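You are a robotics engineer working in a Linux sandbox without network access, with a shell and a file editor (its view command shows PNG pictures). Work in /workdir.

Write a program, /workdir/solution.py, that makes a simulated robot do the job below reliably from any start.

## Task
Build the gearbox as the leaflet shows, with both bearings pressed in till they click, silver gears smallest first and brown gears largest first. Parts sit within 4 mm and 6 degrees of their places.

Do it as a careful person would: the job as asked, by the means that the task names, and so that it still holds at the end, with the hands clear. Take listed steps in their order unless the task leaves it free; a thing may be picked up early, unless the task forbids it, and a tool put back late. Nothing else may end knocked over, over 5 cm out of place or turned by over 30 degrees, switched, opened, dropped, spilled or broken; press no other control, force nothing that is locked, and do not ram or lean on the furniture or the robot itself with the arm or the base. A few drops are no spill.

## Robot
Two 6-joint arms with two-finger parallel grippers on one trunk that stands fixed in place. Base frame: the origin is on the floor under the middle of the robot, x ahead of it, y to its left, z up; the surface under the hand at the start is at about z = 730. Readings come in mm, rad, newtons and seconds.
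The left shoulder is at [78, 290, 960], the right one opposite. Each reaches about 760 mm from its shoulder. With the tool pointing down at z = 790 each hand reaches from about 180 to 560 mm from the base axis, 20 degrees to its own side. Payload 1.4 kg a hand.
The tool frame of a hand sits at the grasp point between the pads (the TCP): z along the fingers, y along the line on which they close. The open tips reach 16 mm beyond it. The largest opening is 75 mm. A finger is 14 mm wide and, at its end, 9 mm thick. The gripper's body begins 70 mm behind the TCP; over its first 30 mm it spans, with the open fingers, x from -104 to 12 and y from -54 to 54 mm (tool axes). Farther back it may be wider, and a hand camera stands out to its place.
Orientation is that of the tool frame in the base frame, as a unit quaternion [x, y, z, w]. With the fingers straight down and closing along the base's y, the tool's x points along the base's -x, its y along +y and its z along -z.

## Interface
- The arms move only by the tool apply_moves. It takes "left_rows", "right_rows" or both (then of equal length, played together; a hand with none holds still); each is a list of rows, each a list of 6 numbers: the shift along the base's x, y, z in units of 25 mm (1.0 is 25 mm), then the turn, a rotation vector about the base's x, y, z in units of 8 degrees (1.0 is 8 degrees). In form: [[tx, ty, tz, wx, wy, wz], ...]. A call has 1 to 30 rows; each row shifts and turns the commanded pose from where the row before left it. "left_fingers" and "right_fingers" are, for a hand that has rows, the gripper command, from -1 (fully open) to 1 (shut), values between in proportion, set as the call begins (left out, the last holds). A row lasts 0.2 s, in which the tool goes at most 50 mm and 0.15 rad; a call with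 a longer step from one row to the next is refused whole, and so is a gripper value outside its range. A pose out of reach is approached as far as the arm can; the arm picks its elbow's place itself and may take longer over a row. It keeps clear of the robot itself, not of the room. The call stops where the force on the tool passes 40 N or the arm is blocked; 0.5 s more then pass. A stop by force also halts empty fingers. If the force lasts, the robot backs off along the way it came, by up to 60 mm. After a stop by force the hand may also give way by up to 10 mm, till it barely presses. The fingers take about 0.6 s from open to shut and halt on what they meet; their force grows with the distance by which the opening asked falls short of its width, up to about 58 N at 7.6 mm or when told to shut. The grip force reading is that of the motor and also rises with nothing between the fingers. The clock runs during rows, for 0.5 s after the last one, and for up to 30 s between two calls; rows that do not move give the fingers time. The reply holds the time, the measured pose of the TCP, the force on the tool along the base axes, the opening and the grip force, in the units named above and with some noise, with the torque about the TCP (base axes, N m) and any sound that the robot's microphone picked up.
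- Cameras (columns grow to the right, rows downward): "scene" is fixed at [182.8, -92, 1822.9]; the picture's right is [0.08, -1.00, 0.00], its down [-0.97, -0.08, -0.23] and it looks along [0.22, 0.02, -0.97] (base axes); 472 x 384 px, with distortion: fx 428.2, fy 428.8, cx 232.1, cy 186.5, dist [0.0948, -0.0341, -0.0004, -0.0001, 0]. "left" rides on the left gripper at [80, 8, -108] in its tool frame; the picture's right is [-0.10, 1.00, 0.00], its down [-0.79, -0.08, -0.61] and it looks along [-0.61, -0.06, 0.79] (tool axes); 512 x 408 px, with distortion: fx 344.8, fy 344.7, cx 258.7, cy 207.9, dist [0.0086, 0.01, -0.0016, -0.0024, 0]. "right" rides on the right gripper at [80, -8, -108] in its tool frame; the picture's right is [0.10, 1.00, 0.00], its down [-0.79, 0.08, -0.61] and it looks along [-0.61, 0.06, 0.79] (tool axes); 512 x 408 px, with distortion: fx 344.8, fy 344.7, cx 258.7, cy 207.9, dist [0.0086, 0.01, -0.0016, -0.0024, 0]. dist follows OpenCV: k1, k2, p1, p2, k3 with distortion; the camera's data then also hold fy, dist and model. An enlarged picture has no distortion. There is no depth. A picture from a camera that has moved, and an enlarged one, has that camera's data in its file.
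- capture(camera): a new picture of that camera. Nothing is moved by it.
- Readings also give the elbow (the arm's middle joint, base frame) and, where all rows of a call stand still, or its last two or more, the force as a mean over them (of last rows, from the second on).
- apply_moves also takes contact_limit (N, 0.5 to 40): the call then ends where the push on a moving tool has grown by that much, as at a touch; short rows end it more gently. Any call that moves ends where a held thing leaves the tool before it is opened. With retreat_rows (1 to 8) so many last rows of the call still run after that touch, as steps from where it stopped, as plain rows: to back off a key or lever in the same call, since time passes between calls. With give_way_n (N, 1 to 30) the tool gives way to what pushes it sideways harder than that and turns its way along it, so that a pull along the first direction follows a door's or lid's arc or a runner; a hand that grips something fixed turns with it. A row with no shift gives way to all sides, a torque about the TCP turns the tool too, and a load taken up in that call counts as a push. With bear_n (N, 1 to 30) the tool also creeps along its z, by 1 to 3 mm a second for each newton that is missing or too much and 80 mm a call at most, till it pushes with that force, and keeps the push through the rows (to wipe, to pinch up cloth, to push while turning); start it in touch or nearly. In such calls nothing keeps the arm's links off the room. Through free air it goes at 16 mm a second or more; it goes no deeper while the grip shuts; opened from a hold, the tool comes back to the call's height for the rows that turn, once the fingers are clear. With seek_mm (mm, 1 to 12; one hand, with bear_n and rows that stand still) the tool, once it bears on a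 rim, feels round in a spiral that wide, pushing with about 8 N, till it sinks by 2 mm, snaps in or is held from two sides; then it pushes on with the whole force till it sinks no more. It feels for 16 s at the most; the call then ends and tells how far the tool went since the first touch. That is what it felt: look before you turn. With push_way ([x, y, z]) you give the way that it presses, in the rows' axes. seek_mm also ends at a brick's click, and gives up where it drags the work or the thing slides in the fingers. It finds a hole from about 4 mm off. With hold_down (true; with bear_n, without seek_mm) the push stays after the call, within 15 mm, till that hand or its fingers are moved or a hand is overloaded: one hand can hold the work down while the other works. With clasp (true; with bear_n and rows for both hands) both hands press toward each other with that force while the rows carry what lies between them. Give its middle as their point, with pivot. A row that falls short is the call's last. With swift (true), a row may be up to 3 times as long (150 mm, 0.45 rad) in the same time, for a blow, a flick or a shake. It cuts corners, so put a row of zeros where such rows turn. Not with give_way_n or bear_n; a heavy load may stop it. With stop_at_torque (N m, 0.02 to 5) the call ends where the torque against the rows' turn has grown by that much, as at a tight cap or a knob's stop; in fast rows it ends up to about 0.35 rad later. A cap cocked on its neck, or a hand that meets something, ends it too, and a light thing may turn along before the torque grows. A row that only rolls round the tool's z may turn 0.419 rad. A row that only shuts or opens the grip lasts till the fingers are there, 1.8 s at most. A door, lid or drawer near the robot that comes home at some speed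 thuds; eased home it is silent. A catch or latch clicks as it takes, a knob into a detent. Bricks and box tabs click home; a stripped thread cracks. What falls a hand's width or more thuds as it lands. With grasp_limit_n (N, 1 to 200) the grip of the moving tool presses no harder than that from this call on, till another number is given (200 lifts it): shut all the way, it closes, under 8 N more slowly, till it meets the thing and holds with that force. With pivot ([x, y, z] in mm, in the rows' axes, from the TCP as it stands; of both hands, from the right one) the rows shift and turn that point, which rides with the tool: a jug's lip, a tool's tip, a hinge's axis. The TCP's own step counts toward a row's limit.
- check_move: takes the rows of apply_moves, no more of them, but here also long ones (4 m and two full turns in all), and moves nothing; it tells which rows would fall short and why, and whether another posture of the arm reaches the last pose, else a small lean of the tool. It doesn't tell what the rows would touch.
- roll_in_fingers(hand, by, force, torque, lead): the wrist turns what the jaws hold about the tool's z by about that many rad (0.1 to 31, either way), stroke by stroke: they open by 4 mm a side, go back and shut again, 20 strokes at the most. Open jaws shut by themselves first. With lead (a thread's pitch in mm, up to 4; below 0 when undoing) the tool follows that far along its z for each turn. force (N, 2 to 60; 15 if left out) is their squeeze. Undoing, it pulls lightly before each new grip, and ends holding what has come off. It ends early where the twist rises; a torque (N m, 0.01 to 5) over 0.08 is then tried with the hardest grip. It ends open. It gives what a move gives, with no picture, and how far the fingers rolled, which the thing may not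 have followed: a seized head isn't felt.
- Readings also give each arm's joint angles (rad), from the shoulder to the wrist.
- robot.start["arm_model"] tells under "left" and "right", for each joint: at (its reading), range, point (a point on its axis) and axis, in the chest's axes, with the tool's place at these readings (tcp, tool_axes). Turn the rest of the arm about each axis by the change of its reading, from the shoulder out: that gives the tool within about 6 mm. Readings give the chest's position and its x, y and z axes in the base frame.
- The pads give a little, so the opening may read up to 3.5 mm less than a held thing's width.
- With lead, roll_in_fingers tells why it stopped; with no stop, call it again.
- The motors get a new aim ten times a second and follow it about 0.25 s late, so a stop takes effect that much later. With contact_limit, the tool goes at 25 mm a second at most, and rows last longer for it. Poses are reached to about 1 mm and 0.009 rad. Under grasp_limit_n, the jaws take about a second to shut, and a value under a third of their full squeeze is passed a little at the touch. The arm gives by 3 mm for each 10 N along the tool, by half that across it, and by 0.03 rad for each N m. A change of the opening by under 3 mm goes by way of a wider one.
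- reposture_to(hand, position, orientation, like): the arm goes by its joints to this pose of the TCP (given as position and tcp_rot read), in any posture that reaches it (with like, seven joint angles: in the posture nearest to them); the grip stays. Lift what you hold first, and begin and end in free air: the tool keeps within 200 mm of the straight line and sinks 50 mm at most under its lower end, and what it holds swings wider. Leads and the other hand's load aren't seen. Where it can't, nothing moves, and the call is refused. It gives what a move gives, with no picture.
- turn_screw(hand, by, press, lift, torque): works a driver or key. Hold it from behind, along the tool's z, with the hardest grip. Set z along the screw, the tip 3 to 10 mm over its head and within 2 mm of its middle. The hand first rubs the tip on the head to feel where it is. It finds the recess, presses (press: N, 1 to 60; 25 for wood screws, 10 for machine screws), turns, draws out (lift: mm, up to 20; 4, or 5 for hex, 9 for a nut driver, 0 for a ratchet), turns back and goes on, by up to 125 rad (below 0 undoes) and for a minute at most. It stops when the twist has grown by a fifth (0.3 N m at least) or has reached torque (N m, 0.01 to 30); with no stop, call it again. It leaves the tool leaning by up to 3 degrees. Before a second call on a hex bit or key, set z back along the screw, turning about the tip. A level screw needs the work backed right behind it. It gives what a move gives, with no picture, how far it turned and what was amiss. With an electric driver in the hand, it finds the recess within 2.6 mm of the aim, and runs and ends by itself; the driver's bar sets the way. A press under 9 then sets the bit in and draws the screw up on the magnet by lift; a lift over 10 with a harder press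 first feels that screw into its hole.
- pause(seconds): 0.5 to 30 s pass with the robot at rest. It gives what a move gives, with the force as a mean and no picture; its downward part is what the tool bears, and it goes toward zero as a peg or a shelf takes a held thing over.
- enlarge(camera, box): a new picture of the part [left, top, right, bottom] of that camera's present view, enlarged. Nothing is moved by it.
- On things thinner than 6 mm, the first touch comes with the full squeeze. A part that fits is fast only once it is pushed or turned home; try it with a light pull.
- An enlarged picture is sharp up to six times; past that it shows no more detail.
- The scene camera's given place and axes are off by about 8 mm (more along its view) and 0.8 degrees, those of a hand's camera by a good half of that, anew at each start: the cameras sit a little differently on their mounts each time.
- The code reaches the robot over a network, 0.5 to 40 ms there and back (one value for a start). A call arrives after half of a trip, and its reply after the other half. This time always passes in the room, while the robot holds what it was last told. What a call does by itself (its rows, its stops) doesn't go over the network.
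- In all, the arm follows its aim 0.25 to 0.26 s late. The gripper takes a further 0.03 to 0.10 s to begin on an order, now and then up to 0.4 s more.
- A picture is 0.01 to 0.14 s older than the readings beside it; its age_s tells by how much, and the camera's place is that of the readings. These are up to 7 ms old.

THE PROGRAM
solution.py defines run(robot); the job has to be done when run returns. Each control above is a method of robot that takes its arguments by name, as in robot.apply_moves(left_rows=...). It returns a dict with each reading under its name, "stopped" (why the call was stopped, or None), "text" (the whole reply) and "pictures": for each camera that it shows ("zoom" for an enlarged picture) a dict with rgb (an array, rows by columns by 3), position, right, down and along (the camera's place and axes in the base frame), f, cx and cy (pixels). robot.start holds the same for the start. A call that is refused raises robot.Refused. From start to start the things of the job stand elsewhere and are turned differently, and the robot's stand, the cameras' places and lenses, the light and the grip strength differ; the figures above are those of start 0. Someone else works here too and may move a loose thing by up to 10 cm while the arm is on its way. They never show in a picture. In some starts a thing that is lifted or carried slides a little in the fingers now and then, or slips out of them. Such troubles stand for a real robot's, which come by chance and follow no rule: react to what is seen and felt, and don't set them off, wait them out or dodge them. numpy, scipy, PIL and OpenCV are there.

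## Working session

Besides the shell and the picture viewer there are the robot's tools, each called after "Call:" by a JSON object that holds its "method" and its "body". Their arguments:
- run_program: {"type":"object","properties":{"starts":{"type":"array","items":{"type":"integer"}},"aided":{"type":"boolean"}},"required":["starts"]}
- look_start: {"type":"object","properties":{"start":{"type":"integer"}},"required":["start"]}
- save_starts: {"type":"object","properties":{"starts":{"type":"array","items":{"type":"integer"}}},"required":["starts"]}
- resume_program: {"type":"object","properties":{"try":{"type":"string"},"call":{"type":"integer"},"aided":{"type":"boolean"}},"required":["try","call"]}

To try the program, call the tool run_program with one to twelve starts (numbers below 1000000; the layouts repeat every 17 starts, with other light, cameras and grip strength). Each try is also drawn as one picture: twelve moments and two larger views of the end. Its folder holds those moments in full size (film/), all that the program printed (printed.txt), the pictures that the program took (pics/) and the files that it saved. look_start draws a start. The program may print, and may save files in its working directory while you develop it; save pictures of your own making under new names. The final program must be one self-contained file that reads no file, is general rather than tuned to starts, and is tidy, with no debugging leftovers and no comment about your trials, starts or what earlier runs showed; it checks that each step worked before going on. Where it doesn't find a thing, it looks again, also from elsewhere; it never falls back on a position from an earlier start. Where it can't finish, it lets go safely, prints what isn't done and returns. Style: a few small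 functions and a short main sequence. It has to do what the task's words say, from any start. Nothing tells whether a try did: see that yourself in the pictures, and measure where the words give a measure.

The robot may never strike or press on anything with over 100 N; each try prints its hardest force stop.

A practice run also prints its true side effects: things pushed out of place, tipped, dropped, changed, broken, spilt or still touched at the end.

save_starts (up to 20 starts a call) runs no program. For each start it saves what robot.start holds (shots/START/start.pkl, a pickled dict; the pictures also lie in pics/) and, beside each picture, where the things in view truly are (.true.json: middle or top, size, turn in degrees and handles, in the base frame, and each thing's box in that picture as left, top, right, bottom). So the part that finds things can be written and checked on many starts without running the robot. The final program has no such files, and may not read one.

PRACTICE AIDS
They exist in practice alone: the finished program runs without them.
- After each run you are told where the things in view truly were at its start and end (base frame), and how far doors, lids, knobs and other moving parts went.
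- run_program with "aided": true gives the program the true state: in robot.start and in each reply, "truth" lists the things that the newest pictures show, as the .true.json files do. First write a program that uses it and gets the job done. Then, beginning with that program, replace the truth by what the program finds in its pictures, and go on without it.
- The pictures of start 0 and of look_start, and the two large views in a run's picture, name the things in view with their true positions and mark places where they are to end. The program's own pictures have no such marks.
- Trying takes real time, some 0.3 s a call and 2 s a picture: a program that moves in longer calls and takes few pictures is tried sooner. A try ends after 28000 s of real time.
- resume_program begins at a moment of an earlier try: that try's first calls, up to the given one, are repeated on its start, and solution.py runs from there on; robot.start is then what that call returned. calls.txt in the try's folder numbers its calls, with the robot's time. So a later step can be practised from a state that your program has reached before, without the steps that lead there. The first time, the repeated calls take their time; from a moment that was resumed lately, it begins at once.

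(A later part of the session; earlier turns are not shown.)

```bash
cd /workdir; cat src/c_vision.py src/d_arm.py
```

```text
# ---------------------------------------------------------------- seeing

def sample(image, u, v):
    return cv2.remap(image, u.astype(np.float32), v.astype(np.float32), cv2.INTER_LINEAR)


class View:
    """One enlarged picture, with the pose of its camera."""

    def __init__(self, picture, camera):
        self.rgb, self.f, self.camera = np.ascontiguousarray(picture["rgb"]), picture["f"], camera
        self.lens = np.array([[self.f, 0, picture["cx"], 0], [0, self.f, picture["cy"], 0], [0, 0, 1, 0]])
        image = cv2.GaussianBlur(np.sqrt(self.rgb.astype(np.float32) / 255 + 0.02), (0, 0), 1.0)
        self.slope = gx, gy = cv2.Sobel(image, -1, 1, 0, scale=1 / 8), cv2.Sobel(image, -1, 0, 1, scale=1 / 8)
        power = (gx * gx + gy * gy).mean(2) + 1e-12
        soft = sum(cv2.GaussianBlur(slope, (0, 0), 3) ** 2 for slope in self.slope).mean(2)
        crisp = np.maximum(power - soft, 0)
        self.faint = float(np.clip(2 * np.sqrt(np.quantile(power, 0.4)), 0.003, 0.006))
        self.field = np.dstack([(gx * gx - gy * gy).mean(2), (2 * gx * gy).mean(2), power])
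        self.field *= (crisp / (crisp + self.faint ** 2) / power)[..., None]
        self.hide([])

    @property
    def eye(self):
        return self.camera[:3, 3]

    def hide(self, lumps):
        """Leaves out what these convex lumps cover."""
        self.shown = np.ones(self.rgb.shape[:2], np.float32)
        for lump in lumps:
            hull = cv2.convexHull(self.pixels(lump).clip(-9999, 9999).astype(np.int32))
            cv2.fillConvexPoly(self.shown, hull, 0)
        self.shown = cv2.erode(self.shown, np.ones((7, 7)), borderValue=0)
        field = self.field * self.shown[..., None]
        self.levels = [np.dstack([cv2.GaussianBlur(field[..., :2], (0, 0), blur), self.shown])
                       for blur in (3.0, 1.5, 0.3)]

    def pixels(self, points):
        image = carry(self.lens @ inv(self.camera), points)
        return image[..., :2] / np.maximum(image[..., 2:], 1)

    def on_plane(self, pixels, z):
        rays = np.c_[(pixels - self.lens[:2, 2]) / self.f, np.ones(len(pixels))] @ self.camera[:3, :3].T
        return self.eye + rays * ((z - self.eye[2]) / np.minimum(rays[:, 2], -0.05))[:, None]

    def trace(self, edges, poses):
        """Pixel places and pixel directions of the edges, for each pose."""
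        matrix = (self.lens @ inv(self.camera) @ poses).astype(np.float32)
        edges = edges.astype(np.float32)
        point, way = matrix[..., :3] @ edges[:, :3].T + matrix[..., 3:], matrix[..., :3] @ edges[:, 3:].T
        u, v = (point[:, axis] / np.maximum(point[:, 2], 1) for axis in (0, 1))
        return u, v, way[:, 0] - u * way[:, 2], way[:, 1] - v * way[:, 2]

    def cosines(self, thing, poses):
        return (unit(self.eye - carry(poses, thing.middle)) * poses[:, :3, 2]).sum(1).clip(-1, 1)

    def rate(self, thing, poses, level=2, most=400):
        """For each pose, how well the picture shows the thing's edges there, from 0 to 1."""
        poses = thing.facing(poses, self.eye)
        cosines, shares = self.cosines(thing, poses), []
        for group, edges in enumerate(thing.outline):
            chosen = RANDOM.permutation(len(edges))[:most // len(thing.outline)]
            visible = thing.visible(group, cosines)[:, chosen]
            u, v, du, dv = self.trace(edges[chosen], poses)
            field = sample(self.levels[level], u, v) * visible[..., None]
            match = (field[..., 0] * (dv * dv - du * du) - field[..., 1] * 2 * du * dv) / (du * du + dv * dv + 1e-9)
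            shares.append(match.sum(1) / np.maximum(field[..., 2].sum(1), thing.shown * visible.sum(1) + 1e-3))
        shares[2:] = [share + 0.3 * cosines ** 6 for share in shares[2:]]       # little texture shows end on
        return thing.overall(np.maximum(shares, 0.01), cosines) if level else np.mean(shares, 0)

    def offsets(self, pixels, normals, reach):
        """How far along its normal the nearest clear edge lies from each pixel, and how sure that is."""
        steps = np.arange(-reach - 1, reach + 1.1, 0.5)
        u, v = (pixels[:, axis, None] + steps * normals[:, axis, None] for axis in (0, 1))
        gx, gy = (sample(slope, u, v) for slope in self.slope)
        nx, ny = normals[:, 0, None, None], normals[:, 1, None, None]
        across, along = norm(gx * nx + gy * ny, axis=2) / 1.73, norm(gy * nx - gx * ny, axis=2) / 1.73
        inner = across[:, 1:-1]
        peak = (inner > across[:, :-2]) & (inner >= across[:, 2:]) & (inner > 2 * along[:, 1:-1])
        merit = peak * inner / (inner + 0.01) * np.exp(-(steps[1:-1] / reach) ** 2)
        row, best = np.arange(len(pixels)), merit.argmax(1) + 1
        before, top, after = across[row, best - 1], across[row, best], across[row, best + 1]
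        offset = steps[best] + 0.25 * (before - after) / np.minimum(before - 2 * top + after, -1e-9)
        weight = (merit.max(1) > 0) * top ** 2 / (top ** 2 + self.faint ** 2) * sample(self.shown, u, v).min(1)
        return np.where(weight > 0, offset, 0), weight

    def snap(self, thing, placed, reaches=(3, 2, 2), stiffness=10.0):
        """Draws the thing's edges onto those of the picture; stiffness holds its turn back."""
        for reach in reaches:
            placed = thing.facing(placed, self.eye)
            cosine = self.cosines(thing, placed[None])
            edges = np.vstack([edges[thing.visible(group, cosine)[0]] for group, edges in enumerate(thing.outline[:2])])
            if len(edges) < 10:
                break
            u, v, du, dv = (values[0] for values in self.trace(edges, placed[None]))
            normals = unit(np.c_[-dv, du])
            offset, weight = self.offsets(np.c_[u, v], normals, reach)
            local = carry(inv(self.camera) @ placed, edges[:, :3])
            pull = np.c_[normals, -(normals * local[:, :2]).sum(1) / local[:, 2]] * self.f / local[:, 2:]
            pull, about = pull @ self.camera[:3, :3].T, carry(placed, thing.middle)
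            slope = np.c_[pull, np.cross(carry(placed, edges[:, :3]) - about, pull)]
            step = np.zeros(6)
            for _ in range(4):
                trust = weight / (1 + ((offset - slope @ step) / (0.3 * reach)) ** 2)
                step = np.linalg.solve(slope.T @ (slope * trust[:, None]) + np.diag([0.01] * 3 + [stiffness] * 3),
                                       slope.T @ (trust * offset))
            placed = nudged(placed, about, step[:3], np.degrees(step[3:]))
        return placed

    def scatter(self, thing, poses, pixels):
        """The poses, each jolted so that the thing's edges move by about so many pixels."""
        about = carry(poses, thing.middle)
        ray = about - self.eye
        step = pixels * norm(ray[0]) / self.f
        noise = RANDOM.normal(size=(len(poses), 7)) * step * RANDOM.random((len(poses), 1))
        return nudged(poses, about, noise[:, :3] + ray * noise[:, 6:] / thing.size * 0.7,
                      np.degrees(noise[:, 3:6] / thing.size) * (1.6, 1.6, 1))

    def climb(self, thing, poses, rounds, likely):
        """Lets each guess climb to a better score, and thins them out from round to round."""
        for level, pixels, brood, keep in rounds:
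            family = self.scatter(thing, np.repeat(poses, brood, 0), pixels)
            family[::brood] = poses
            scores = self.rate(thing, family, level, 120 + 60 * level) * likely(family)
            scores = scores.reshape(-1, brood)
            poses = family[np.arange(len(poses)) * brood + scores.argmax(1)][np.argsort(-scores.max(1))[:keep]]
        return poses

    def fit(self, thing, poses, likely):
        """The best pose near these guesses, with its score first."""
        poses = poses[np.argsort(-self.rate(thing, poses, 0, 100))[:30]]
        poses = self.climb(thing, poses, ((0, 4, 20, 20), (1, 3, 25, 12), (1, 2, 40, 8), (1, 1.5, 40, 4)), likely)
        poses = np.array([self.snap(thing, guess, (4, 3, 2, 2)) for guess in poses])
        scores = self.rate(thing, poses)
        return scores.max(), poses[scores.argmax()]

    def follow(self, thing, placed, slack):
        """The score and pose of the thing, which should be within about slack mm of the given pose."""
        def likely(poses):
            """Seen from the side, a flatter outline would fit any streaks, so its tilt has to stay."""
            sideways = 1 - abs(self.cosines(thing, placed[None]))
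            return 1 / (1 + (sideways * tilt_of(inv(placed) @ poses) / 12) ** 2)

        count = int(min(300 + 20 * slack ** 2, 5000))
        spread = RANDOM.normal(size=(count, 6)) * RANDOM.random((count, 1)) ** 0.5
        poses = nudged(placed, carry(placed, thing.middle), 0.7 * slack * spread[:, :3],
                       min(slack * 15 / thing.size, 4) * spread[:, 3:])
        guesses = [self.fit(thing, poses, likely)[1], placed]
        guesses += [self.snap(thing, guess, (16, 12, 8, 5, 3, 2, 2)[2 * (slack < 8):]) for guess in guesses]
        scores = self.rate(thing, np.array(guesses), most=2000)
        best = np.argmax(scores * likely(np.array(guesses)))
        return scores[best], guesses[best]

    def colour_share(self, thing, poses):
        """For each pose, the share of the thing's face that has the thing's colour."""
        if thing.colour is None:
            return np.ones(len(poses))
        u, v = np.moveaxis(self.pixels(carry(poses, thing.patches)), -1, 0)
        red, green, blue = np.moveaxis(sample(self.rgb, u, v).astype(np.float32) + 1, -1, 0)
        yellowish = green - blue > 0.25 * (red - blue)
        brown = (blue < 0.45 * red) & (green < 0.7 * red) & yellowish
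        is_red = (green < 0.62 * red) & ~yellowish
        shown = sample(self.shown, u, v)
        right = {"brown": brown, "red": is_red, "silver": blue > 0.6 * red, "shiny": ~brown & ~is_red}[thing.colour]
        return (right * shown).sum(1) / (shown.sum(1) + 0.5)

    def believes(self, thing, score, placed):
        """Whether the thing is there. Seen from the side, its face mirrors too much to tell its colour."""
        cosine, steep = self.cosines(thing, placed[None])[0], thing.strayed and tilt_of(placed) > 40
        mirrors = (cosine < thing.steepest + 0.1 or steep and thing.colour == "silver"
                   or thing.steepest < 0 and score > 0.6)
        coloured = mirrors or self.colour_share(thing, placed[None])[0] > 0.5
        return coloured and cosine > thing.steepest - 0.2 and score + thing.shade * steep > thing.good

    def in_line(self, point, thing):
        """Whether the point lies on the thing, as the picture has it."""
        return norm(np.cross(thing.marks() - self.eye, unit(point - self.eye)), axis=1).min() < 12

    def spots(self, thing, count):
        """Random spots where edges are dense, and the heading along which the edges run there."""
        field = cv2.GaussianBlur(self.field, (0, 0), 9)
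        busy = (field[..., 2] - thing.curved * norm(field[..., :2], axis=2)) * self.shown
        weight = np.maximum(busy - 0.12, 0).ravel() ** 2 + 1e-9
        v, u = np.divmod(RANDOM.choice(busy.size, count, p=weight / weight.sum()), busy.shape[1])
        grain = np.arctan2(field[v, u, 1], field[v, u, 0]) / 2
        pixels, along = np.c_[u, v] + RANDOM.random((count, 2)), np.c_[-np.sin(grain), np.cos(grain)]
        return pixels, heading(self.on_plane(pixels + along, TABLE) - self.on_plane(pixels, TABLE))

    def candidates(self, thing, allowed, floor, count=8000):
        """Fits of the thing at rest so high over the table, each with its score."""
        def likely(poses):
            return thing.resting(poses, floor) * (self.cosines(thing, poses) > thing.steepest)

        pixels, grain = self.spots(thing, count)
        for rests in thing.rests(grain + RANDOM.normal(0, 4, count) + RANDOM.choice((0, 180), count)):
            middle = carry(rests, thing.middle)
            heights = middle[:, 2] - thing.clearance(rests) + floor + RANDOM.normal(3, 5 + floor / 10, count)
            poses = pose(self.on_plane(pixels, heights) - middle) @ rests
            able = (self.colour_share(thing, poses) > 0.3) & (likely(poses) > 0)
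            poses = poses[able & allowed(thing, carry(poses, thing.middle), floor)]
            if not len(poses):
                continue
            poses = poses[np.argsort(-self.rate(thing, poses, 0, 60))]
            poses = poses[apart(thing, poses, 5)[:100]]
            poses = self.climb(thing, poses, ((0, 5, 20, 50), (0, 4, 25, 30), (1, 3, 30, 20), (1, 3, 30, 12)), likely)
            for guess in poses[apart(thing, poses, 20)[:2]]:
                score, placed = self.fit(thing, self.scatter(thing, np.repeat(guess[None], 100, 0), 3), likely)
                if likely(placed[None])[0] > 0.3 and self.believes(thing, score + 0.1, placed):
                    yield score, placed

    def search(self, thing, allowed=lambda *_: True, floors=(0,)):
        """Likely poses of the thing, the best first, each with its score."""
        found = [find for floor in floors for find in self.candidates(thing, allowed, floor)]
        found.sort(key=lambda find: -find[0])
        return [found[index] for index in apart(thing, np.reshape([placed for _, placed in found], (-1, 4, 4)), 12)]


def apart(thing, poses, step):
    """The index of the first of the poses in each square of this size."""
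    squares = np.floor(carry(poses, thing.middle)[:, :2] / step) @ (1, 1e4)
    return np.sort(np.unique(squares, return_index=True)[1])


# ---------------------------------------------------------------- an arm

DETAIL = 4.5                # pixels to the mm, at the most
SLAB = (170, 893)           # x and z of the front edge of the trunk, on which the arms stand
BULK = np.array([(x, y, z, 0) for x in (-104, 12) for y in (-54, 54) for z in (-70, -100)]      # the hand, as balls
                + [(0, 54, -30, 0), (0, -54, -30, 0), (80, 0, -108, 0), (80, 0, -135, 0)]
                + [(-44, 0, -110, 55), (-44, 0, -167, 50)], float)
FINGER = ((16, -7, 8), (4, -28, 8), (-12, -44, 15), (-60, -80, 28))     # z, the x of its back, its thickness
TIPS = np.array([[0.0, 0, 12]])
MIDDLE = np.array([400, 0, TABLE])                      # of the work
DOUBTS = np.repeat([8, 3, 2, 1.5, 1], [3, 3, 1, 6, 3])  # how large each of the error_terms may be


def camera_pose(picture):
    result = pose(picture["position"])
    result[:3, :3] = Rotation.from_matrix(np.c_[picture["right"], picture["down"], picture["along"]]).as_matrix()
    return result


def hand_lumps(opening):
    """The fingers' sections, the gripper's body and its camera, as lumps of eight corners in the tool frame."""
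    cuts = np.array([[(x, opening / 2 + y, z) for x in (back, 7) for y in (0, thick)] for z, back, thick in FINGER])
    body = [(x, y, z) for x in (-108, 16) for y in (-58, 58) for z in (-66, -130)]
    faces = ((64, -102), (64, -142)), ((89, -102), (105, -122))
    camera = [(x, y, z) for face in faces for y in (-26, 26) for x, z in face]
    fingers = [np.vstack(ends) * (1, side, 1) for ends in zip(cuts, cuts[1:]) for side in (1, -1)]
    return fingers + [np.array(body, float), np.array(camera, float)]


class Arm:
    """One arm with its camera. Its readings are corrected by what the pictures have shown."""

    def __init__(self, robot, name):
        self.robot, self.name, self.reply = robot, name, robot.start
        self.side = 1 if name == "left" else -1
        self.base = np.array([60.0, 300.0 * self.side, 960.0])
        picture = robot.start["pictures"][name]
        self.f, self.centre = picture["f"], np.array([picture["cx"], picture["cy"]])
        self.read_camera = camera_pose(picture)
        self.mount = self.read_mount = inv(self.read_tool()) @ self.read_camera
        self.errors, self.doubts, self.rest_error = np.zeros(len(DOUBTS)), np.diag(DOUBTS ** 2), np.zeros(6)
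        self.gauged, self.bumps = False, 0
        self.clicks = 0                         # bearings heard to snap in, less those heard to pop out
        self.held, self.grip = None, None       # the part in the fingers, and its pose in the tool frame
        self.spoilt = False                     # whether this hold has had its chance

    def read_tool(self):
        rotation = Rotation.from_quat(self.reply[self.name + "_tcp_rot"]).as_rotvec(degrees=True)
        return pose(self.reply[self.name + "_position"], rotation)

    @property
    def opening(self):
        return self.reply[self.name + "_width"]

    @property
    def bears(self):
        """Whether the tool presses down harder than friction would explain."""
        return self.reply[self.name + "_force"][2] > 14

    @property
    def tool(self):
        return self.corrected(self.read_camera @ inv(self.mount))

    def corrected(self, tool, way=1):
        """Where the tool truly is at this reading or, the other way, what is read where it truly is."""
        return nudged(tool, tool[:3, 3], *np.split(way * (self.error_terms(tool) @ self.errors + self.rest_error), 2))

    def skeleton(self, tools):
        """The wrist's place, and the directions outward, to the left and along the link that carries it."""
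        wrist = carry(tools, (-44, 0, -166.7))
        out = unit((wrist - self.base) * (1, 1, 0))
        left = np.cross(UP, out)
        return wrist, out, left, unit(np.cross(left, np.cross(tools[..., :3, 2], left)))

    def bends(self, tools):
        """The span from the shoulder to that link, and the angles of the shoulder and the elbow in rad."""
        wrist, out, _, link = self.skeleton(tools)
        arm = wrist - 73.7 * link - self.base
        far, high = dot(arm, out) - 20, arm[..., 2]
        span = np.hypot(far, high)
        bend = np.arccos(np.clip((span ** 2 - 264 ** 2 - 252.2 ** 2) / (2 * 264 * 252.2), -1, 1))
        return span, np.arctan2(far, high) - np.arctan2(252.2 * np.sin(bend), 264 + 252.2 * np.cos(bend)), bend

    def error_terms(self, tool):
        """How the tool is shifted and turned by errors in the arm's stand, its joints' zeros and its camera's mount."""
        wrist, out, left, link = self.skeleton(tool)
        tcp, own, shoulder, lean = tool[:3, 3], tool[:3, :3].T, self.base + 20 * out, self.bends(tool)[1]
        elbow = shoulder + 264 * (np.sin(lean) * out + np.cos(lean) * UP)
        axes = [(MIDDLE, UP), (self.base, UP), (shoulder, left), (elbow, left), (wrist - 73.7 * link, left),
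                (wrist, np.cross(left, link)), (wrist, own[2])] + [(tcp, axis) for axis in own]
        turns = [np.r_[np.radians(np.cross(axis, tcp - point)), axis] for point, axis in axes]
        return np.vstack([np.c_[np.vstack([np.eye(3), own]), np.zeros((6, 3))]] + turns).T

    def learn(self, true_tool):
        """A step of a Kalman filter for the errors. What they don't explain holds till the arm travels on."""
        read = self.read_camera @ inv(self.mount)
        terms, error = self.error_terms(read), np.r_[(true_tool - read)[:3, 3], rotation_of(true_tool @ inv(read))]
        gain = self.doubts @ terms.T @ inv(terms @ self.doubts @ terms.T + np.diag([4] * 3 + [0.3] * 3))
        self.errors = self.errors + gain @ (error - terms @ self.errors)
        self.doubts = self.doubts - gain @ terms @ self.doubts
        self.rest_error = error - terms @ self.errors

    def strain(self, tools):
        """How near the joints are to their ends, and the hand to the trunk: 0 is easy, above 1 is out of reach."""
        tools = nudged(tools, MIDDLE, -self.errors[:3], -self.errors[6] * UP)
        (_, out, left, link), (span, shoulder, bend) = self.skeleton(tools), self.bends(tools)
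        x, z, ahead = tools[..., :3, 0], tools[..., :3, 2], np.cross(left, link)
        nod = np.pi - np.arctan2(dot(z, out), -z[..., 2]) - shoulder - bend - 0.24
        roll = np.arctan2(dot(np.cross(ahead, x), z), dot(ahead, x))
        beyond = carry(tools, BULK[:, :3])[..., ::2] - SLAB
        gap = (norm(np.maximum(beyond, 0), axis=-1) + np.minimum(beyond.max(-1), 0) - BULK[:, 3]).min(-1)
        return np.max([(span - 470) / 44, (200 - span) / 60, (abs(nod) - 1.3) / 0.2, (abs(roll) - 1.5) / 0.48,
                       (shoulder - 1.6) / 0.4, (-0.5 - shoulder) / 0.5, (abs(dot(z, left)) - 0.5) / 0.45,
                       (38 - gap) / 30, 0 * span], axis=0)

    def send(self, rows, **options):
        """Plays rows given in mm and degrees, and notices a part that has slipped out. Tells what stopped them."""
        rows = (np.array(rows, float) / ((25,) * 3 + (8,) * 3)).tolist()
        self.note(self.robot.apply_moves(**{self.name + "_rows": rows}, **options))
        part = self.held
        if part and self.opening < 0.4 * part.width:
            self.open(part.width + 14)
            raise Lost(part)
        return self.reply["stopped"]

    def note(self, reply):
        """Takes over the readings and the sounds of a reply."""
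        self.reply = reply
        self.read_camera = self.read_tool() @ self.read_mount
        heard = reply["text"].partition("heard:")[2].partition("\n")[0]
        self.clicks += heard.count("snap") - heard.count("pop")

    def rest(self, seconds):
        self.note(self.robot.pause(seconds=seconds))

    def polar(self, tool):
        """The tool's heading, distance and height from the arm's base, and three angles of its wrist."""
        spoke = tool[:3, 3] - self.base
        wrist = Rotation.from_matrix((turn("z", -heading(spoke)) @ tool @ DOWN)[:3, :3]).as_euler("YXZ", degrees=True)
        return np.r_[heading(spoke), norm(spoke[:2]), spoke[2], wrist]

    def from_polar(self, values):
        angle, far, high, pitch, side, roll = np.transpose(values)
        spoke = pose(self.base) @ turn("z", angle) @ pose(np.stack([far, 0 * far, high], -1))
        return spoke @ turn("y", pitch) @ turn("x", side) @ turn("z", roll) @ DOWN

    def arc(self, target, dip, count):
        """Poses on an arc round the arm's base to the target. It swings while it is drawn in, and rises early.
        Half way, it is drawn in farther by the dip."""
        start, end = (self.polar(self.corrected(tool, -1)) for tool in (self.tool, target))
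        outward, upward = np.sign(end - start)[1:3]
        bow = 0.9 * np.array([outward, -outward, upward] + [-outward] * 3) * (end - start) - (0, 4 * dip, 0, 0, 0, 0)
        share = (1 - np.cos(np.linspace(0, np.pi, count + 1)))[:, None] / 2
        return self.from_polar(start + share * (end - start) + share * (1 - share) * bow)

    def move(self, target, pace=1.0, dip=0):
        """Goes along the arc to the target in as few rows as the pace allows."""
        for count in range(1, 200):
            path = self.arc(target, dip, count)
            rows = np.c_[np.diff(path[:, :3, 3], axis=0), rotation_of(path[1:] @ inv(path[:-1]))]
            if norm(rows[:, :3], axis=1).max() < 42 * pace and norm(rows[:, 3:], axis=1).max() < 8.3:
                break
        for first in range(0, count, 30):
            if self.send(rows[first:first + 30]):
                self.bumps += 1
                raise (Setback if self.bumps < 4 else GiveUp)(f"the {self.name} arm was stopped on its way")

    def travel(self, target, pace=1.0):
        """A move through free air, after which the arm has come to rest. Tells whether it got there."""
        stretched = max(self.strain(target), self.strain(self.tool)) > 0.6
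        self.rest_error = np.zeros(6)
        for leeway in (12, 25):
            dip = min((0, 20, 40), key=lambda dip: max(self.strain(self.arc(target, dip, 20)).max(), 0.6) + dip / 500)
            self.move(target, pace * (0.5 if stretched else 1), dip)
            self.rest(2.0 if stretched else 0.5)
            if norm((target - self.tool)[:3, 3]) < leeway:
                return True
        return False

    def nudge(self, goal, limit=14, exact=False):
        """A slow move, which ends at a touch. An exact one always arrives from the same side,
        so that the friction in the joints always holds the tool back alike."""
        loop = np.r_[4 * self.skeleton(goal)[2] + 8 * UP, 0, 0, 0] * exact
        step = np.r_[(goal - self.tool)[:3, 3], rotation_of(goal @ inv(self.tool))] + loop
        count = int(min(max(norm(step[:3]) / 4.5, norm(step[3:]) / 3) + 1, 26))
        self.send([step / count] * count + [0 * loop, 0 * loop, -loop / 2, -loop / 2] * exact, contact_limit=limit)
        if self.strain(self.tool) > 0.6:
            self.rest(1.5)

    def touch_down(self, level):
        """Sinks in small steps till the tool, which should come to a stand near this level, sinks no more."""
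        heights = [np.inf] * 4
        while len(heights) < 20 and heights[-1] > level - 12:
            self.send([(0, 0, -1.5, 0, 0, 0)] * 2, contact_limit=7)
            heights.append(self.tool[2, 3])
            steps = 4 if heights[-1] > level + 8 else 2
            if heights[-1 - steps] - heights[-1] < 1.2 * steps or self.bears and steps == 2:
                return

    def bear_down(self, force, **options):
        self.send(np.zeros((10, 6)), bear_n=force, push_way=[0, 0, -1], **options)

    def open(self, opening):
        if self.held:
            self.held.pose, self.held = self.tool @ self.grip, None
        self.send(np.zeros((3, 6)), **{self.name + "_fingers": max(1 - opening / 37.5, -1)})

    def shut(self, part):
        """Grips the part, which the pads centre and square."""
        grip = inv(self.tool) @ part.pose
        pinch = carry(grip, (0, 0, part.grip_height))
        square = np.degrees(np.cross(grip[:3, 2], unit(grip[:3, 2] * (1, 0, 1))))
        self.held, self.grip, self.spoilt = part, nudged(grip, pinch, pinch * (0, -1, 0), square), False
        self.send(np.zeros((5, 6)), **{self.name + "_fingers": 1})
        if not -4 < self.opening - part.width < 0.4:
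            self.open(part.width + 14)
            raise Setback(f"the fingers did not shut on the {part.name} alone")

    def held_lumps(self, tool):
        return [carry(tool @ self.grip, lump) for lump in self.held.body()] if self.held else []

    def lumps(self):
        *fingers, body, _ = hand_lumps(self.opening)
        return [carry(self.tool, lump) for lump in fingers + [body[::2]]] + self.held_lumps(self.tool)

    def park(self):
        home = self.from_polar(np.array([45.0 * self.side, 200, 40, 0, 0, 0]))
        if norm((home - self.tool)[:3, 3]) > 40:
            self.move(home)

    def view_poses(self, point, distance, swing, pitch):
        """Tool poses from which the camera has the point in the free half of its picture, and how ill each suits."""
        aside, lean, extra = np.reshape(np.meshgrid(range(-60, 61, 20), range(0, 50, 5), range(0, 200, 10)), (3, -1))
        tools = turn("z", heading(point - self.base) + swing + aside) @ turn("y", -lean) @ DOWN
        sight = unit(np.array([0, -0.3, 1])) @ self.mount[:3, :3].T
        ahead = np.outer(distance + extra, sight) + self.mount[:3, 3]
        tools[:, :3, 3] = point - dot(tools[:, :3, :3], ahead[:, None])
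        back = carry(tools, self.mount[:3, 3]) - point
        past_trunk = point[0] + back[:, 0] * np.clip((SLAB[1] - point[2]) / back[:, 2], 0, 1) - SLAB[0]
        cost = abs(lean - pitch) + abs(aside) + extra / 3 + (30 - past_trunk).clip(0)
        return tools, cost + 1000 * (self.strain(tools) - 0.5).clip(0) + 1e4 * (tools[:, 2, 3] < SAFE + 16)

    def sees(self, part, placed, grazing=0.17):
        """Whether the part, at this pose, is in the camera's picture and not seen too much from the side."""
        local = inv(self.tool @ self.mount) @ placed
        sight = unit(carry(local, part.middle))
        inside = all(abs(sight[:2]) < (0.65 * sight[2], 0.52 * sight[2]))
        return inside and -sight @ local[:3, 2] > part.steepest - grazing

    def look(self, points=None, width=100):
        """A picture of at least that width, enlarged round the points or else round the upper middle."""
        middle = np.array([256.0, 0])
        if points is not None:
            local = carry(inv(self.tool @ self.mount), points)
            pixels = local[:, :2] / np.maximum(local[:, 2:], 20) * self.f + self.centre
            middle = (pixels.min(0) + pixels.max(0)) / 2
            finest = 512 * self.f / DETAIL / local[:, 2].mean()
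            width = min(max(*np.ptp(pixels, axis=0) * (1, 1.25), width, finest), 510)
        size = np.array([width, width / 1.25])
        corner = np.clip(middle - size / 2, 0, (512, 408) - size)
        picture = self.robot.enlarge(camera=self.name, box=np.r_[corner, corner + size].round().tolist())
        picture = picture["pictures"]["zoom"]
        self.read_camera = camera_pose(picture)
        view = View(picture, self.tool @ self.mount)
        view.hide(self.lumps())
        return view

    def gauge_fingers(self):
        """Finds where the fingers truly are for the camera. Tells whether they were seen."""
        fingers = Fingers(self.opening)
        view = self.look(carry(self.tool, np.vstack(fingers.outline)[:, :3]))
        view.hide([])
        guesses = self.tool @ pose(RANDOM.normal(0, 4.5, (3000, 3)))
        guesses = guesses[np.argsort(-view.rate(fingers, guesses, 0))[:6]]
        fits = np.array([view.snap(fingers, guess, (8, 5, 3, 2, 2), 1e12) for guess in guesses])
        scores = view.rate(fingers, fits)
        if scores.max() > fingers.good:
            self.mount, self.gauged = inv(fits[scores.argmax()]) @ view.camera, True
        return self.gauged
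```

```bash
cd /workdir; cat src/e_bench.py src/f_plan.py
```

```text
# ---------------------------------------------------------------- what is on the table

GRID = np.array([[1.0, 0, 0], [0, 1, 700], [0, 0, 1]])      # from the table's x and y to a map's pixels
GRID_SIZE = (1100, 1400)
GRID_X, GRID_Y = np.meshgrid(*(np.arange(GRID_SIZE[axis], dtype=np.float32) - GRID[axis, 2] for axis in (0, 1)))


def map_values(image, points):
    u, v = np.moveaxis(points[..., :2] + GRID[:2, 2] + 0.5, -1, 0).astype(int)
    return image[v.clip(0, GRID_SIZE[1] - 1), u.clip(0, GRID_SIZE[0] - 1)]


def footprint(lump):
    return cv2.convexHull(np.round(lump[:, :2] + GRID[:2, 2]).astype(np.int32))


class Bench:
    """The arms, and what they have seen of the housing, the parts and the table."""

    def __init__(self, robot):
        self.arms = [Arm(robot, "left"), Arm(robot, "right")]
        self.busy = self.arms[0]
        self.housing, self.parts = Housing(), leaflet_parts()
        self.clutter = np.ones(GRID_SIZE[::-1], np.float32)

    def use(self, arm):
        """Makes room for this arm."""
        for other in self.arms:
            if other is not arm:
                other.park()
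        self.busy = arm
        return arm

    def nearest_arm(self, point):
        return self.use(min(self.arms, key=lambda arm: norm(point - arm.base)))

    def seat(self, part):
        return self.housing.pose @ part.seat

    def stack(self, y):
        """The parts on the axis at this y of the housing that are in it, from the bottom up."""
        return [part for part in self.parts if part.seat[1, 3] == y and (part.fitted or part.placed)]

    def loose(self):
        """Whether there is a bearing in the housing that has not clicked, or has popped out since."""
        return sum(arm.clicks for arm in self.arms) < sum(part.fitted or part.placed for part in self.parts[:2])

    def next_part(self):
        waiting = [part for part in self.parts if part.in_the_way] + [part for part in self.parts if not part.fitted]
        return self.busy.held or next(iter(waiting), None)

    def off_seat(self, part):
        """How far from its place the part was last seen: under 1 it sits, under 4 it is nearly in.
        It can't lie too deep, so that counts for little."""
        x, y, z = part.place - carry(self.seat(part), part.middle)
        return max(norm((x, y, max(z, z / 3))) / 3, tilt_of(part.pose) / 5)

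    def may_rest(self, part, points, floor):
        """Whether the points lie where the parts are laid out or may have rolled to or,
        for a raised floor, over the housing."""
        x, y, _ = np.moveaxis(points - self.housing.pose[:3, 3], -1, 0)
        if floor:
            return (abs(x) < 85) & (abs(y) < 125)
        return (-200 < x) & (x < 325) & (abs(y) < 430 + 50 * part.strayed) & ((abs(x) > 45) | (abs(y) > 90))

    def face(self, arm, point, distance, swing=0.0, pitch=0.0):
        """Brings the arm's camera before the point, or as near there as it gets."""
        tools, cost = self.use(arm).view_poses(point, distance, swing, pitch)
        if self.housing.pose is not None:
            x, y, z = np.moveaxis(carry(tools, np.vstack(hand_lumps(75))), -1, 0)
            cost += 10 * (self.housing.fence(x, y, 20) - z).max(1).clip(0, 100)
        try:
            arm.travel(tools[cost.argmin()])
        except Setback as setback:
            print(f"Looking from here, as {setback}.")

    def look(self, arm, thing=None, margin=0.0, width=100, placed=None):
        """A picture round the thing, in which the hand and what is built up above the thing don't count."""
        points = None if thing is None else carry(thing.pose if placed is None else placed, thing.hull)
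        if margin:
            points = np.vstack([points + margin * step for step in np.vstack([np.eye(3), -np.eye(3)])])
        view = arm.look(points, width)
        level = np.vstack(thing.lumps())[:, 2].max() if thing in self.parts else TABLE
        built = [lump for part in self.parts if part.fitted and part is not thing for lump in part.lumps()]
        built += self.housing.lumps() if thing in self.parts else []
        above = [np.maximum(lump, (-1e4, -1e4, level)) for lump in built if lump[:, 2].max() > level + 3]
        view.hide(arm.lumps() + above)
        return view

    def sight_housing(self, arm, slack, expected=None):
        """Looks at the housing and corrects the arm's readings by it. Tells whether it was seen."""
        housing, bar = self.housing, self.housing.good - 0.1 * (expected is None)
        expected = housing.pose if expected is None else expected
        view = self.look(arm, housing, slack, placed=expected)
        housing.seen_from(carry(inv(expected), view.eye))
        score, seen = view.follow(housing, expected, slack)
        if score > bar:
            housing.pose = pose(np.r_[seen[:2, 3], TABLE]) if housing.pose is None else housing.pose
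            arm.learn(housing.pose @ inv(seen) @ arm.tool)
        return score > bar

    def find_housing(self, arm):
        """Searches for the housing from one place after another, and checks a find from close up."""
        for x, y in ((400, 0), (340, 100), (460, -100), (460, 100), (340, -100), (400, 0)):
            point = np.array([x, y, TABLE]) if self.housing.pose is None else self.housing.place
            self.face(arm, point, 420, y / 10)
            if arm.gauged or arm.gauge_fingers():
                self.housing.seen_from(1e4 * UP)
                if any(self.sight_housing(arm, 6, seen) for _, seen in arm.look(None, 510).search(self.housing)):
                    return self.calibrate(arm)
        raise Setback(f"the {arm.name} hand's camera did not find the housing and its own fingers")

    def calibrate(self, arm):
        """Sights the housing in several postures, so that the arm's errors show."""
        for distance, swing, pitch in ((320, 0, 0), (260, 45, 0), (260, 35, 30), (260, -35, 30), (260, -45, 0)):
            self.face(arm, self.housing.place, distance, swing * arm.side, pitch)
            self.sight_housing(arm, 15)

    def track(self, arm, part, slack, grace=0.13):
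        """Looks closely at the part where it should be, and tells whether it is there."""
        view = self.look(arm, part, slack + 6)
        score, seen = view.follow(part, part.pose, slack)
        expected = [part.place] + ([carry(self.seat(part), part.middle)] if part.placed else [])
        near = norm(carry(seen, part.middle) - expected, axis=1).min() < slack + 3
        if view.believes(part, score + grace * near, seen) and part.clearance(seen) > -24:
            part.pose, part.score = part.steadied(seen, np.eye(4)), score
            return True
        return False

    def scan(self, arm, view, parts, lead=0.0):
        """Searches the picture for these parts. A find at a new place is checked from close up,
        and has to lead the old one's score by so much."""
        anywhere = (0, 10, 30, 55, 80) if self.parts[2].fitted else (0, 10, 30)
        laid_out = (0, 0, 0) if len(parts) < 4 else (0,)
        finds = [(score, part, seen) for part in parts
                 for score, seen in view.search(part, self.may_rest, anywhere if part.strayed else laid_out)]
        for score, part, seen in sorted(finds, key=lambda find: -find[0]):
            middle, before = carry(seen, part.middle), (part.pose, part.score)
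            bar = 0 if part.pose is None else part.score + lead
            rivals = [other for other in self.parts + [self.housing] * isinstance(part, Shaft)
                      if other is not part and other.pose is not None and view.in_line(middle, other)]
            same = part.pose is not None and norm(part.place - middle) < 30 and tilt_of(inv(part.pose) @ seen) < 25
            beaten = any(score < (part.good + 0.07 if part.strayed else rival.score) for rival in rivals)
            if part not in parts or beaten:
                continue
            if part.pose is not None and score < max(part.good, 0 if same else part.score - 0.15):
                continue
            part.pose = seen
            if not (same and not part.doubtful or self.track(arm, part, 3, 0) and part.score > bar):
                part.pose, part.score = before
                continue
            parts = [other for other in parts if other is not part]
            for rival in rivals:
                if not rival.fitted and norm(rival.place - middle) < 0.7 * (rival.radius + part.radius):
                    rival.pose = None

    def note_clutter(self, view, middle, radius):
        """Enters the picture's strong edges round this point in the map of the table."""
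        to_picture = (view.lens @ inv(view.camera) @ pose((0, 0, TABLE + 6)))[:, [0, 1, 3]] @ inv(GRID)
        layers = np.dstack([cv2.GaussianBlur(view.field[..., 2] ** 10 * view.shown, (0, 0), 1), view.shown])
        layers = cv2.warpPerspective(layers, to_picture, GRID_SIZE, flags=cv2.INTER_LINEAR | cv2.WARP_INVERSE_MAP)
        fresh = (layers[..., 1] > 0.9) & (np.hypot(GRID_X - middle[0], GRID_Y - middle[1]) < radius)
        self.clutter[fresh] = cv2.dilate(layers[..., 0], np.ones((5, 5)))[fresh]

    def clear_round(self, part):
        """Takes the part's own edges off the map, and draws straight rims on where it hides them."""
        own = np.zeros_like(self.clutter)
        for lump in part.lumps():
            cv2.fillConvexPoly(own, footprint(lump), 1)
        own = cv2.dilate(own, cv2.getStructuringElement(cv2.MORPH_ELLIPSE, (13, 13))) > 0
        self.clutter[own] = 0
        left, top = np.maximum(part.place[:2] + GRID[:2, 2] - 130, 0).astype(int)
        window = np.s_[top:top + 260, left:left + 260]
        patch = self.clutter[window].copy()
        for end in np.round(20 * circle(1, 0, 72)[:36, :2]).astype(int):
            stroke = cv2.line(np.zeros((41, 41), np.uint8), 20 - end, 20 + end, 1)
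            rims = cv2.dilate(cv2.erode(patch, stroke), stroke, iterations=2)
            self.clutter[window] = np.maximum(self.clutter[window], rims * own[window])

    def outlooks(self, near):
        """Points of the table to look at, each with the distance, swing and pitch; first those round this place."""
        if near is not None:
            yield from ((np.r_[near[:2], TABLE + 10], 280, *angle) for angle in ((0, 0), (50, 25), (-50, 25), (0, 30)))
        for shift, *angle in ((0, 0, 0), (-60, 40, 0), (45, -40, 0), (20, 0, 25)):
            cells = [self.housing.pose[:3, 3] + (x + shift, y * side + shift * side / 2, 0) for side in (1, -1)
                     for x, y in ((-60, 90), (-60, 270), (90, 270), (240, 270), (240, 90), (90, 90))]
            for cell in cells if near is None else sorted(cells, key=lambda cell: norm(cell - near)):
                yield cell, 340, *angle

    def survey(self, wanted, near=None, least=0):
        """Looks over the table from at least so many places, till the wanted parts are found."""
        for count, (point, distance, swing, pitch) in enumerate(self.outlooks(near)):
            bar = 0.06 if count < 2 * least else -1
            if count >= least and all(part.pose is not None and part.score > part.good + bar for part in wanted):
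                return
            arm = self.nearest_arm(point)
            self.face(arm, point, distance, swing * arm.side, pitch)
            view = self.look(arm, width=300)
            self.note_clutter(view, point, 160)
            view.hide(arm.lumps())
            alike = [part.colour for part in wanted if part.strayed]
            self.scan(arm, view, [part for part in self.parts if part.pose is None or part in wanted and part.doubtful
                                  or part.colour in alike and not part.fitted])

    def find_again(self, part):
        """Looks for a part that has gone: in its seat, if it may have fallen there, and all over the table."""
        if part.last_place is not None and norm((part.last_place - self.seat(part)[:3, 3])[:2]) < 30:
            part.pose = self.seat(part)
            self.face(self.busy, part.place, 250)
            if self.sight_housing(self.busy, 12) and self.track(self.busy, part, 25):
                part.placed = True
                return
            part.pose = None
        self.survey([part], part.last_place, least=part.steps // 2)
        if part.pose is None:
            raise GiveUp(f"the {part.name} was not found")
        part.placed = self.off_seat(part) < 4


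# ---------------------------------------------------------------- planning

# Distances from a thing, each with the price of coming that close.
MARGINS = ((0, HOPELESS), (2, 15), (4, 6), (8, 2), (16, 1), (28, 0.5))
# Styles of taking a part: the price, the play of the open fingers, their skew, and whether they grip high up.
STYLES = ((0, 14, 0, False), (6, 7, 0, False), (10, 12, 8, False), (10, 12, -8, False),
          (16, 12, 0, True), (20, 7, 0, True), (24, 10, 8, True), (24, 10, -8, True))


def skin(corners, step):
    """Points all over the surface of a lump of eight corners."""
    points = np.reshape(corners, (2, 2, 2, 3)).astype(float)
    for axis in range(3):
        first, last = np.moveaxis(points, axis, 0)
        points = np.moveaxis(np.linspace(first, last, int(norm(last - first, axis=-1).max() / step) + 2), 0, axis)
    outer = np.ones(points.shape[:3], bool)
    outer[1:-1, 1:-1, 1:-1] = False
    return points[outer]


def hand_points(opening):
    """Points on the fingers and their way in, the gripper's body and its camera, in the tool frame."""
    way_in = [(x, side * (opening / 2 - 4), 16) for x in (-6, 0, 6) for side in (1, -1)]
    return np.vstack([skin(lump, step) for lump, step in zip(hand_lumps(opening), [7] * 4 + [11] * 4)] + [way_in])


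def raised(tools, height):
    return pose(np.multiply.outer(height, (0, 0, 1))) @ tools


def aloft(arm, tools, points):
    """The poses, raised till the points are at a safe height, and drawn back as suits the arm and its camera."""
    lift = np.maximum(SAFE - carry(tools, points)[..., 2].min(-1, keepdims=True), 0)
    back, inward = tools[..., :3, 2] * (-1, -1, 0), unit((arm.base - tools[..., :3, 3]) * (1, 1, 0))
    options = np.array([pose(lift * ((0, 0, 1) + slope * back) + pull * inward) @ tools
                        for pull in (0, 20, 40, 60) for slope in (0.8, 0.4, 0)])
    best = np.maximum(arm.strain(options), 0.6).argmin(0)
    return np.take_along_axis(options, best[None, ..., None, None], 0)[0]


class Relief:
    """Height maps of all that the hand must not touch, grown by each of the margins."""

    def __init__(self, bench, but, later=False):
        """With later, it is as it will be when the turn of the part that is left out has come."""
        lumps = bench.housing.lumps()
        for index, part in enumerate(bench.parts):
            placed = bench.seat(part) if later and index < bench.parts.index(but) else part.pose
            if part is not but and placed is not None:
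                lumps += [carry(placed, lump) for lump in part.body()]
                if isinstance(part, Shaft) and placed is part.pose and not part.fitted:     # it topples at a touch
                    lumps.append(carry(placed, circle(8, part.height + 12, 8)[:, :3]))
        lumps.sort(key=lambda lump: lump[:, 2].max())
        self.maps, self.clutter = [], bench.clutter
        farthest = abs(but.place - bench.housing.place)[1] + 40 if but.strayed else 0
        for margin, _ in MARGINS:
            self.maps.append(bench.housing.fence(GRID_X, GRID_Y, margin, farthest))
            for lump in lumps:
                cv2.fillConvexPoly(self.maps[-1], footprint(lump), lump[:, 2].max())
                cv2.polylines(self.maps[-1], [footprint(lump)], True, lump[:, 2].max(), 2 * margin + 1)

    def cost(self, points):
        """For each set of points, how close it comes to things, and how cluttered the table is under it."""
        close = sum(price * (points[..., 2] < map_values(heights, points)).any(-1)
                    for heights, (_, price) in zip(self.maps, MARGINS))
        low = np.clip((TABLE + 30 - points[..., 2]) / 20, 0, 1)
        return close + 10 * (map_values(self.clutter, points) * low).max(-1)


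def strain_cost(arm, tools, rise):
    """How hard it is for the arm to reach the poses, and to rise from them by so much."""
    strain = np.maximum(arm.strain(tools), arm.strain(raised(tools, rise)))
    return 30 * np.maximum(strain - 0.3, 0) ** 2 + 1.5 * strain + HOPELESS * (strain > 1)


def effort(arm, relief, tools, opening, rise):
    """The cost of coming down on each pose from so much above it."""
    cost = strain_cost(arm, tools, rise)
    able, points = cost < HOPELESS, hand_points(opening)
    if able.any():
        near = raised(tools[able], rise)
        high = aloft(arm, near, points[::5])
        between = 0.6 * near + 0.4 * high
        on_fingers = points[:, 2] > -62
        cost[able] += sum(relief.cost(carry(tools[able], points[share])) for share in (~on_fingers, on_fingers))
        cost[able] += 0.3 * relief.cost(carry(between, points[::2]))
        cost[able] += HOPELESS * (np.maximum(arm.strain(high), arm.strain(between)) > 1)
    return cost


def seat_effort(bench, arm, relief, part, holds):
    """For each hold, the least cost of taking the part to its seat, and the pose it then has there."""
    seats = bench.seat(part) @ turn("z", np.arange(0, 360, 10 if part.round else 180))
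    tools = raised(seats[:, None] @ holds, part.lowered)
    cost = effort(arm, relief, tools, part.width + 8, part.entry - part.lowered)
    blind = part.measure(holds)[0] > 44        # the camera would not see the housing
    return cost.min(0) + part.hold_cost(holds) + HOPELESS * blind, seats[cost.argmin(0)]


def onward_cost(bench, arm, relief, part, detour):
    """For each way of holding the part, the cost of taking it to its seat, or of setting it down to take it anew."""
    holds = part.holds()[0]
    return np.minimum(seat_effort(bench, arm, relief, part, holds)[0], detour * (1 + part.hold_cost(holds) / 50))


def plan_pick(bench, part, later=False):
    """The best way to take the part: its cost, the arm, the tool's pose in the part's frame and the fingers' play."""
    relief, plans = Relief(bench, part, later), []
    onward = [onward_cost(bench, arm, relief, part, part.detour) for arm in bench.arms]
    for price, play, skew, high in STYLES:
        if any(plan[0] < price for plan in plans):
            break
        holds = part.holds(skew=skew)
        tools = raised(part.pose, max(-part.clearance(part.pose), 0) + high * part.spare) @ holds
        price += tilt_of(tools @ DOWN) / 30
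        for tool in part.tried:
            price += 10 * np.exp(-(angle_between(tools, tool) / 25) ** 2 - (norm(part.place - tool[:3, 3]) / 60) ** 2)
        for arm, rest in zip(bench.arms, onward):
            cost = effort(arm, relief, tools, part.width + play, part.rise(part.pose))
            cost += price + rest + angle_between(tools, arm.tool) / 60
            plans.append((cost.min(), arm, holds.reshape(-1, 4, 4)[cost.argmin()], play))
    return min(plans, key=lambda plan: plan[0])


def plan_retake(bench, part, places):
    """For each of these poses of the part, the least cost of taking it there and onward, and the tool's pose."""
    relief, holds, costs, tools = Relief(bench, part, True), part.holds(), [], []
    under_table = carry(places[0] @ holds, hand_points(part.width + 14)[::3])[..., 2].min(-1) < TABLE
    holds, under_table = (values[::3 if part.round else 1] for values in (holds, under_table))
    for arm in bench.arms:
        onward = onward_cost(bench, arm, relief, part, 30) + HOPELESS * under_table
        for best in np.argsort(onward, axis=None)[:8]:
            tools.append(places @ holds.reshape(-1, 4, 4)[best])
            costs.append(onward.flat[best] + strain_cost(arm, tools[-1], 30))
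    return np.min(costs, 0).clip(0, 90), np.array(tools)[np.argmin(costs, 0), np.arange(len(places))]


def plan_spot(bench, arm, part, laid):
    """The cost and the tool's pose of setting the held part down at the best free place, to be taken again there."""
    relief = Relief(bench, part)
    room = cv2.distanceTransform(((bench.clutter < 0.3) & (relief.maps[0] <= TABLE)).astype(np.uint8), cv2.DIST_L2, 5)
    _, fields, sizes, _ = cv2.connectedComponentsWithStats((room > 8).astype(np.uint8))
    room *= (sizes[:, -1] > 20000)[fields]      # a small field is the top of something
    spots = bench.housing.pose[:3, 3] + [(x, y, 0) for x in range(-80, 240, 16) for y in range(-320, 340, 16)]
    spots = spots[np.argsort(-map_values(room, spots))[:300]]
    places = (pose(spots)[:, None] @ turn("z", np.arange(0, 360, 20)) @ laid).reshape(-1, 4, 4)
    grips, hand = turn("z", np.arange(0, 360, 5)) @ inv(arm.grip), hand_points(part.width + 14)
    cost, again = plan_retake(bench, part, places)
    for points in (carry(places, part.hull[::3]), carry(again, hand[::9])):
        cost += np.maximum(28 - (map_values(room, points) + (points[..., 2] - TABLE - 25).clip(0)).min(1), 0) ** 2 / 25
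    tools = places @ (grips[(laid @ grips)[:, 2, 2].argmin()] if part.round else grips[0])
    drop = max(TABLE - carry(tools[0], hand)[:, 2].min() - 2, 0)     # where the hand would meet the table first
    tools = raised(tools, drop + 3)
    best = np.argsort(cost + strain_cost(arm, tools, 30) + 3 * RANDOM.random(len(cost)))[:500]
    cost = cost[best] + effort(arm, relief, tools[best], part.width + 14, 30) + drop ** 2 / 4
    cost += Relief(bench, part, True).cost(carry(again[best], hand)).clip(0, 30)
    return cost.min(), raised(tools[best[cost.argmin()]], -3)
```

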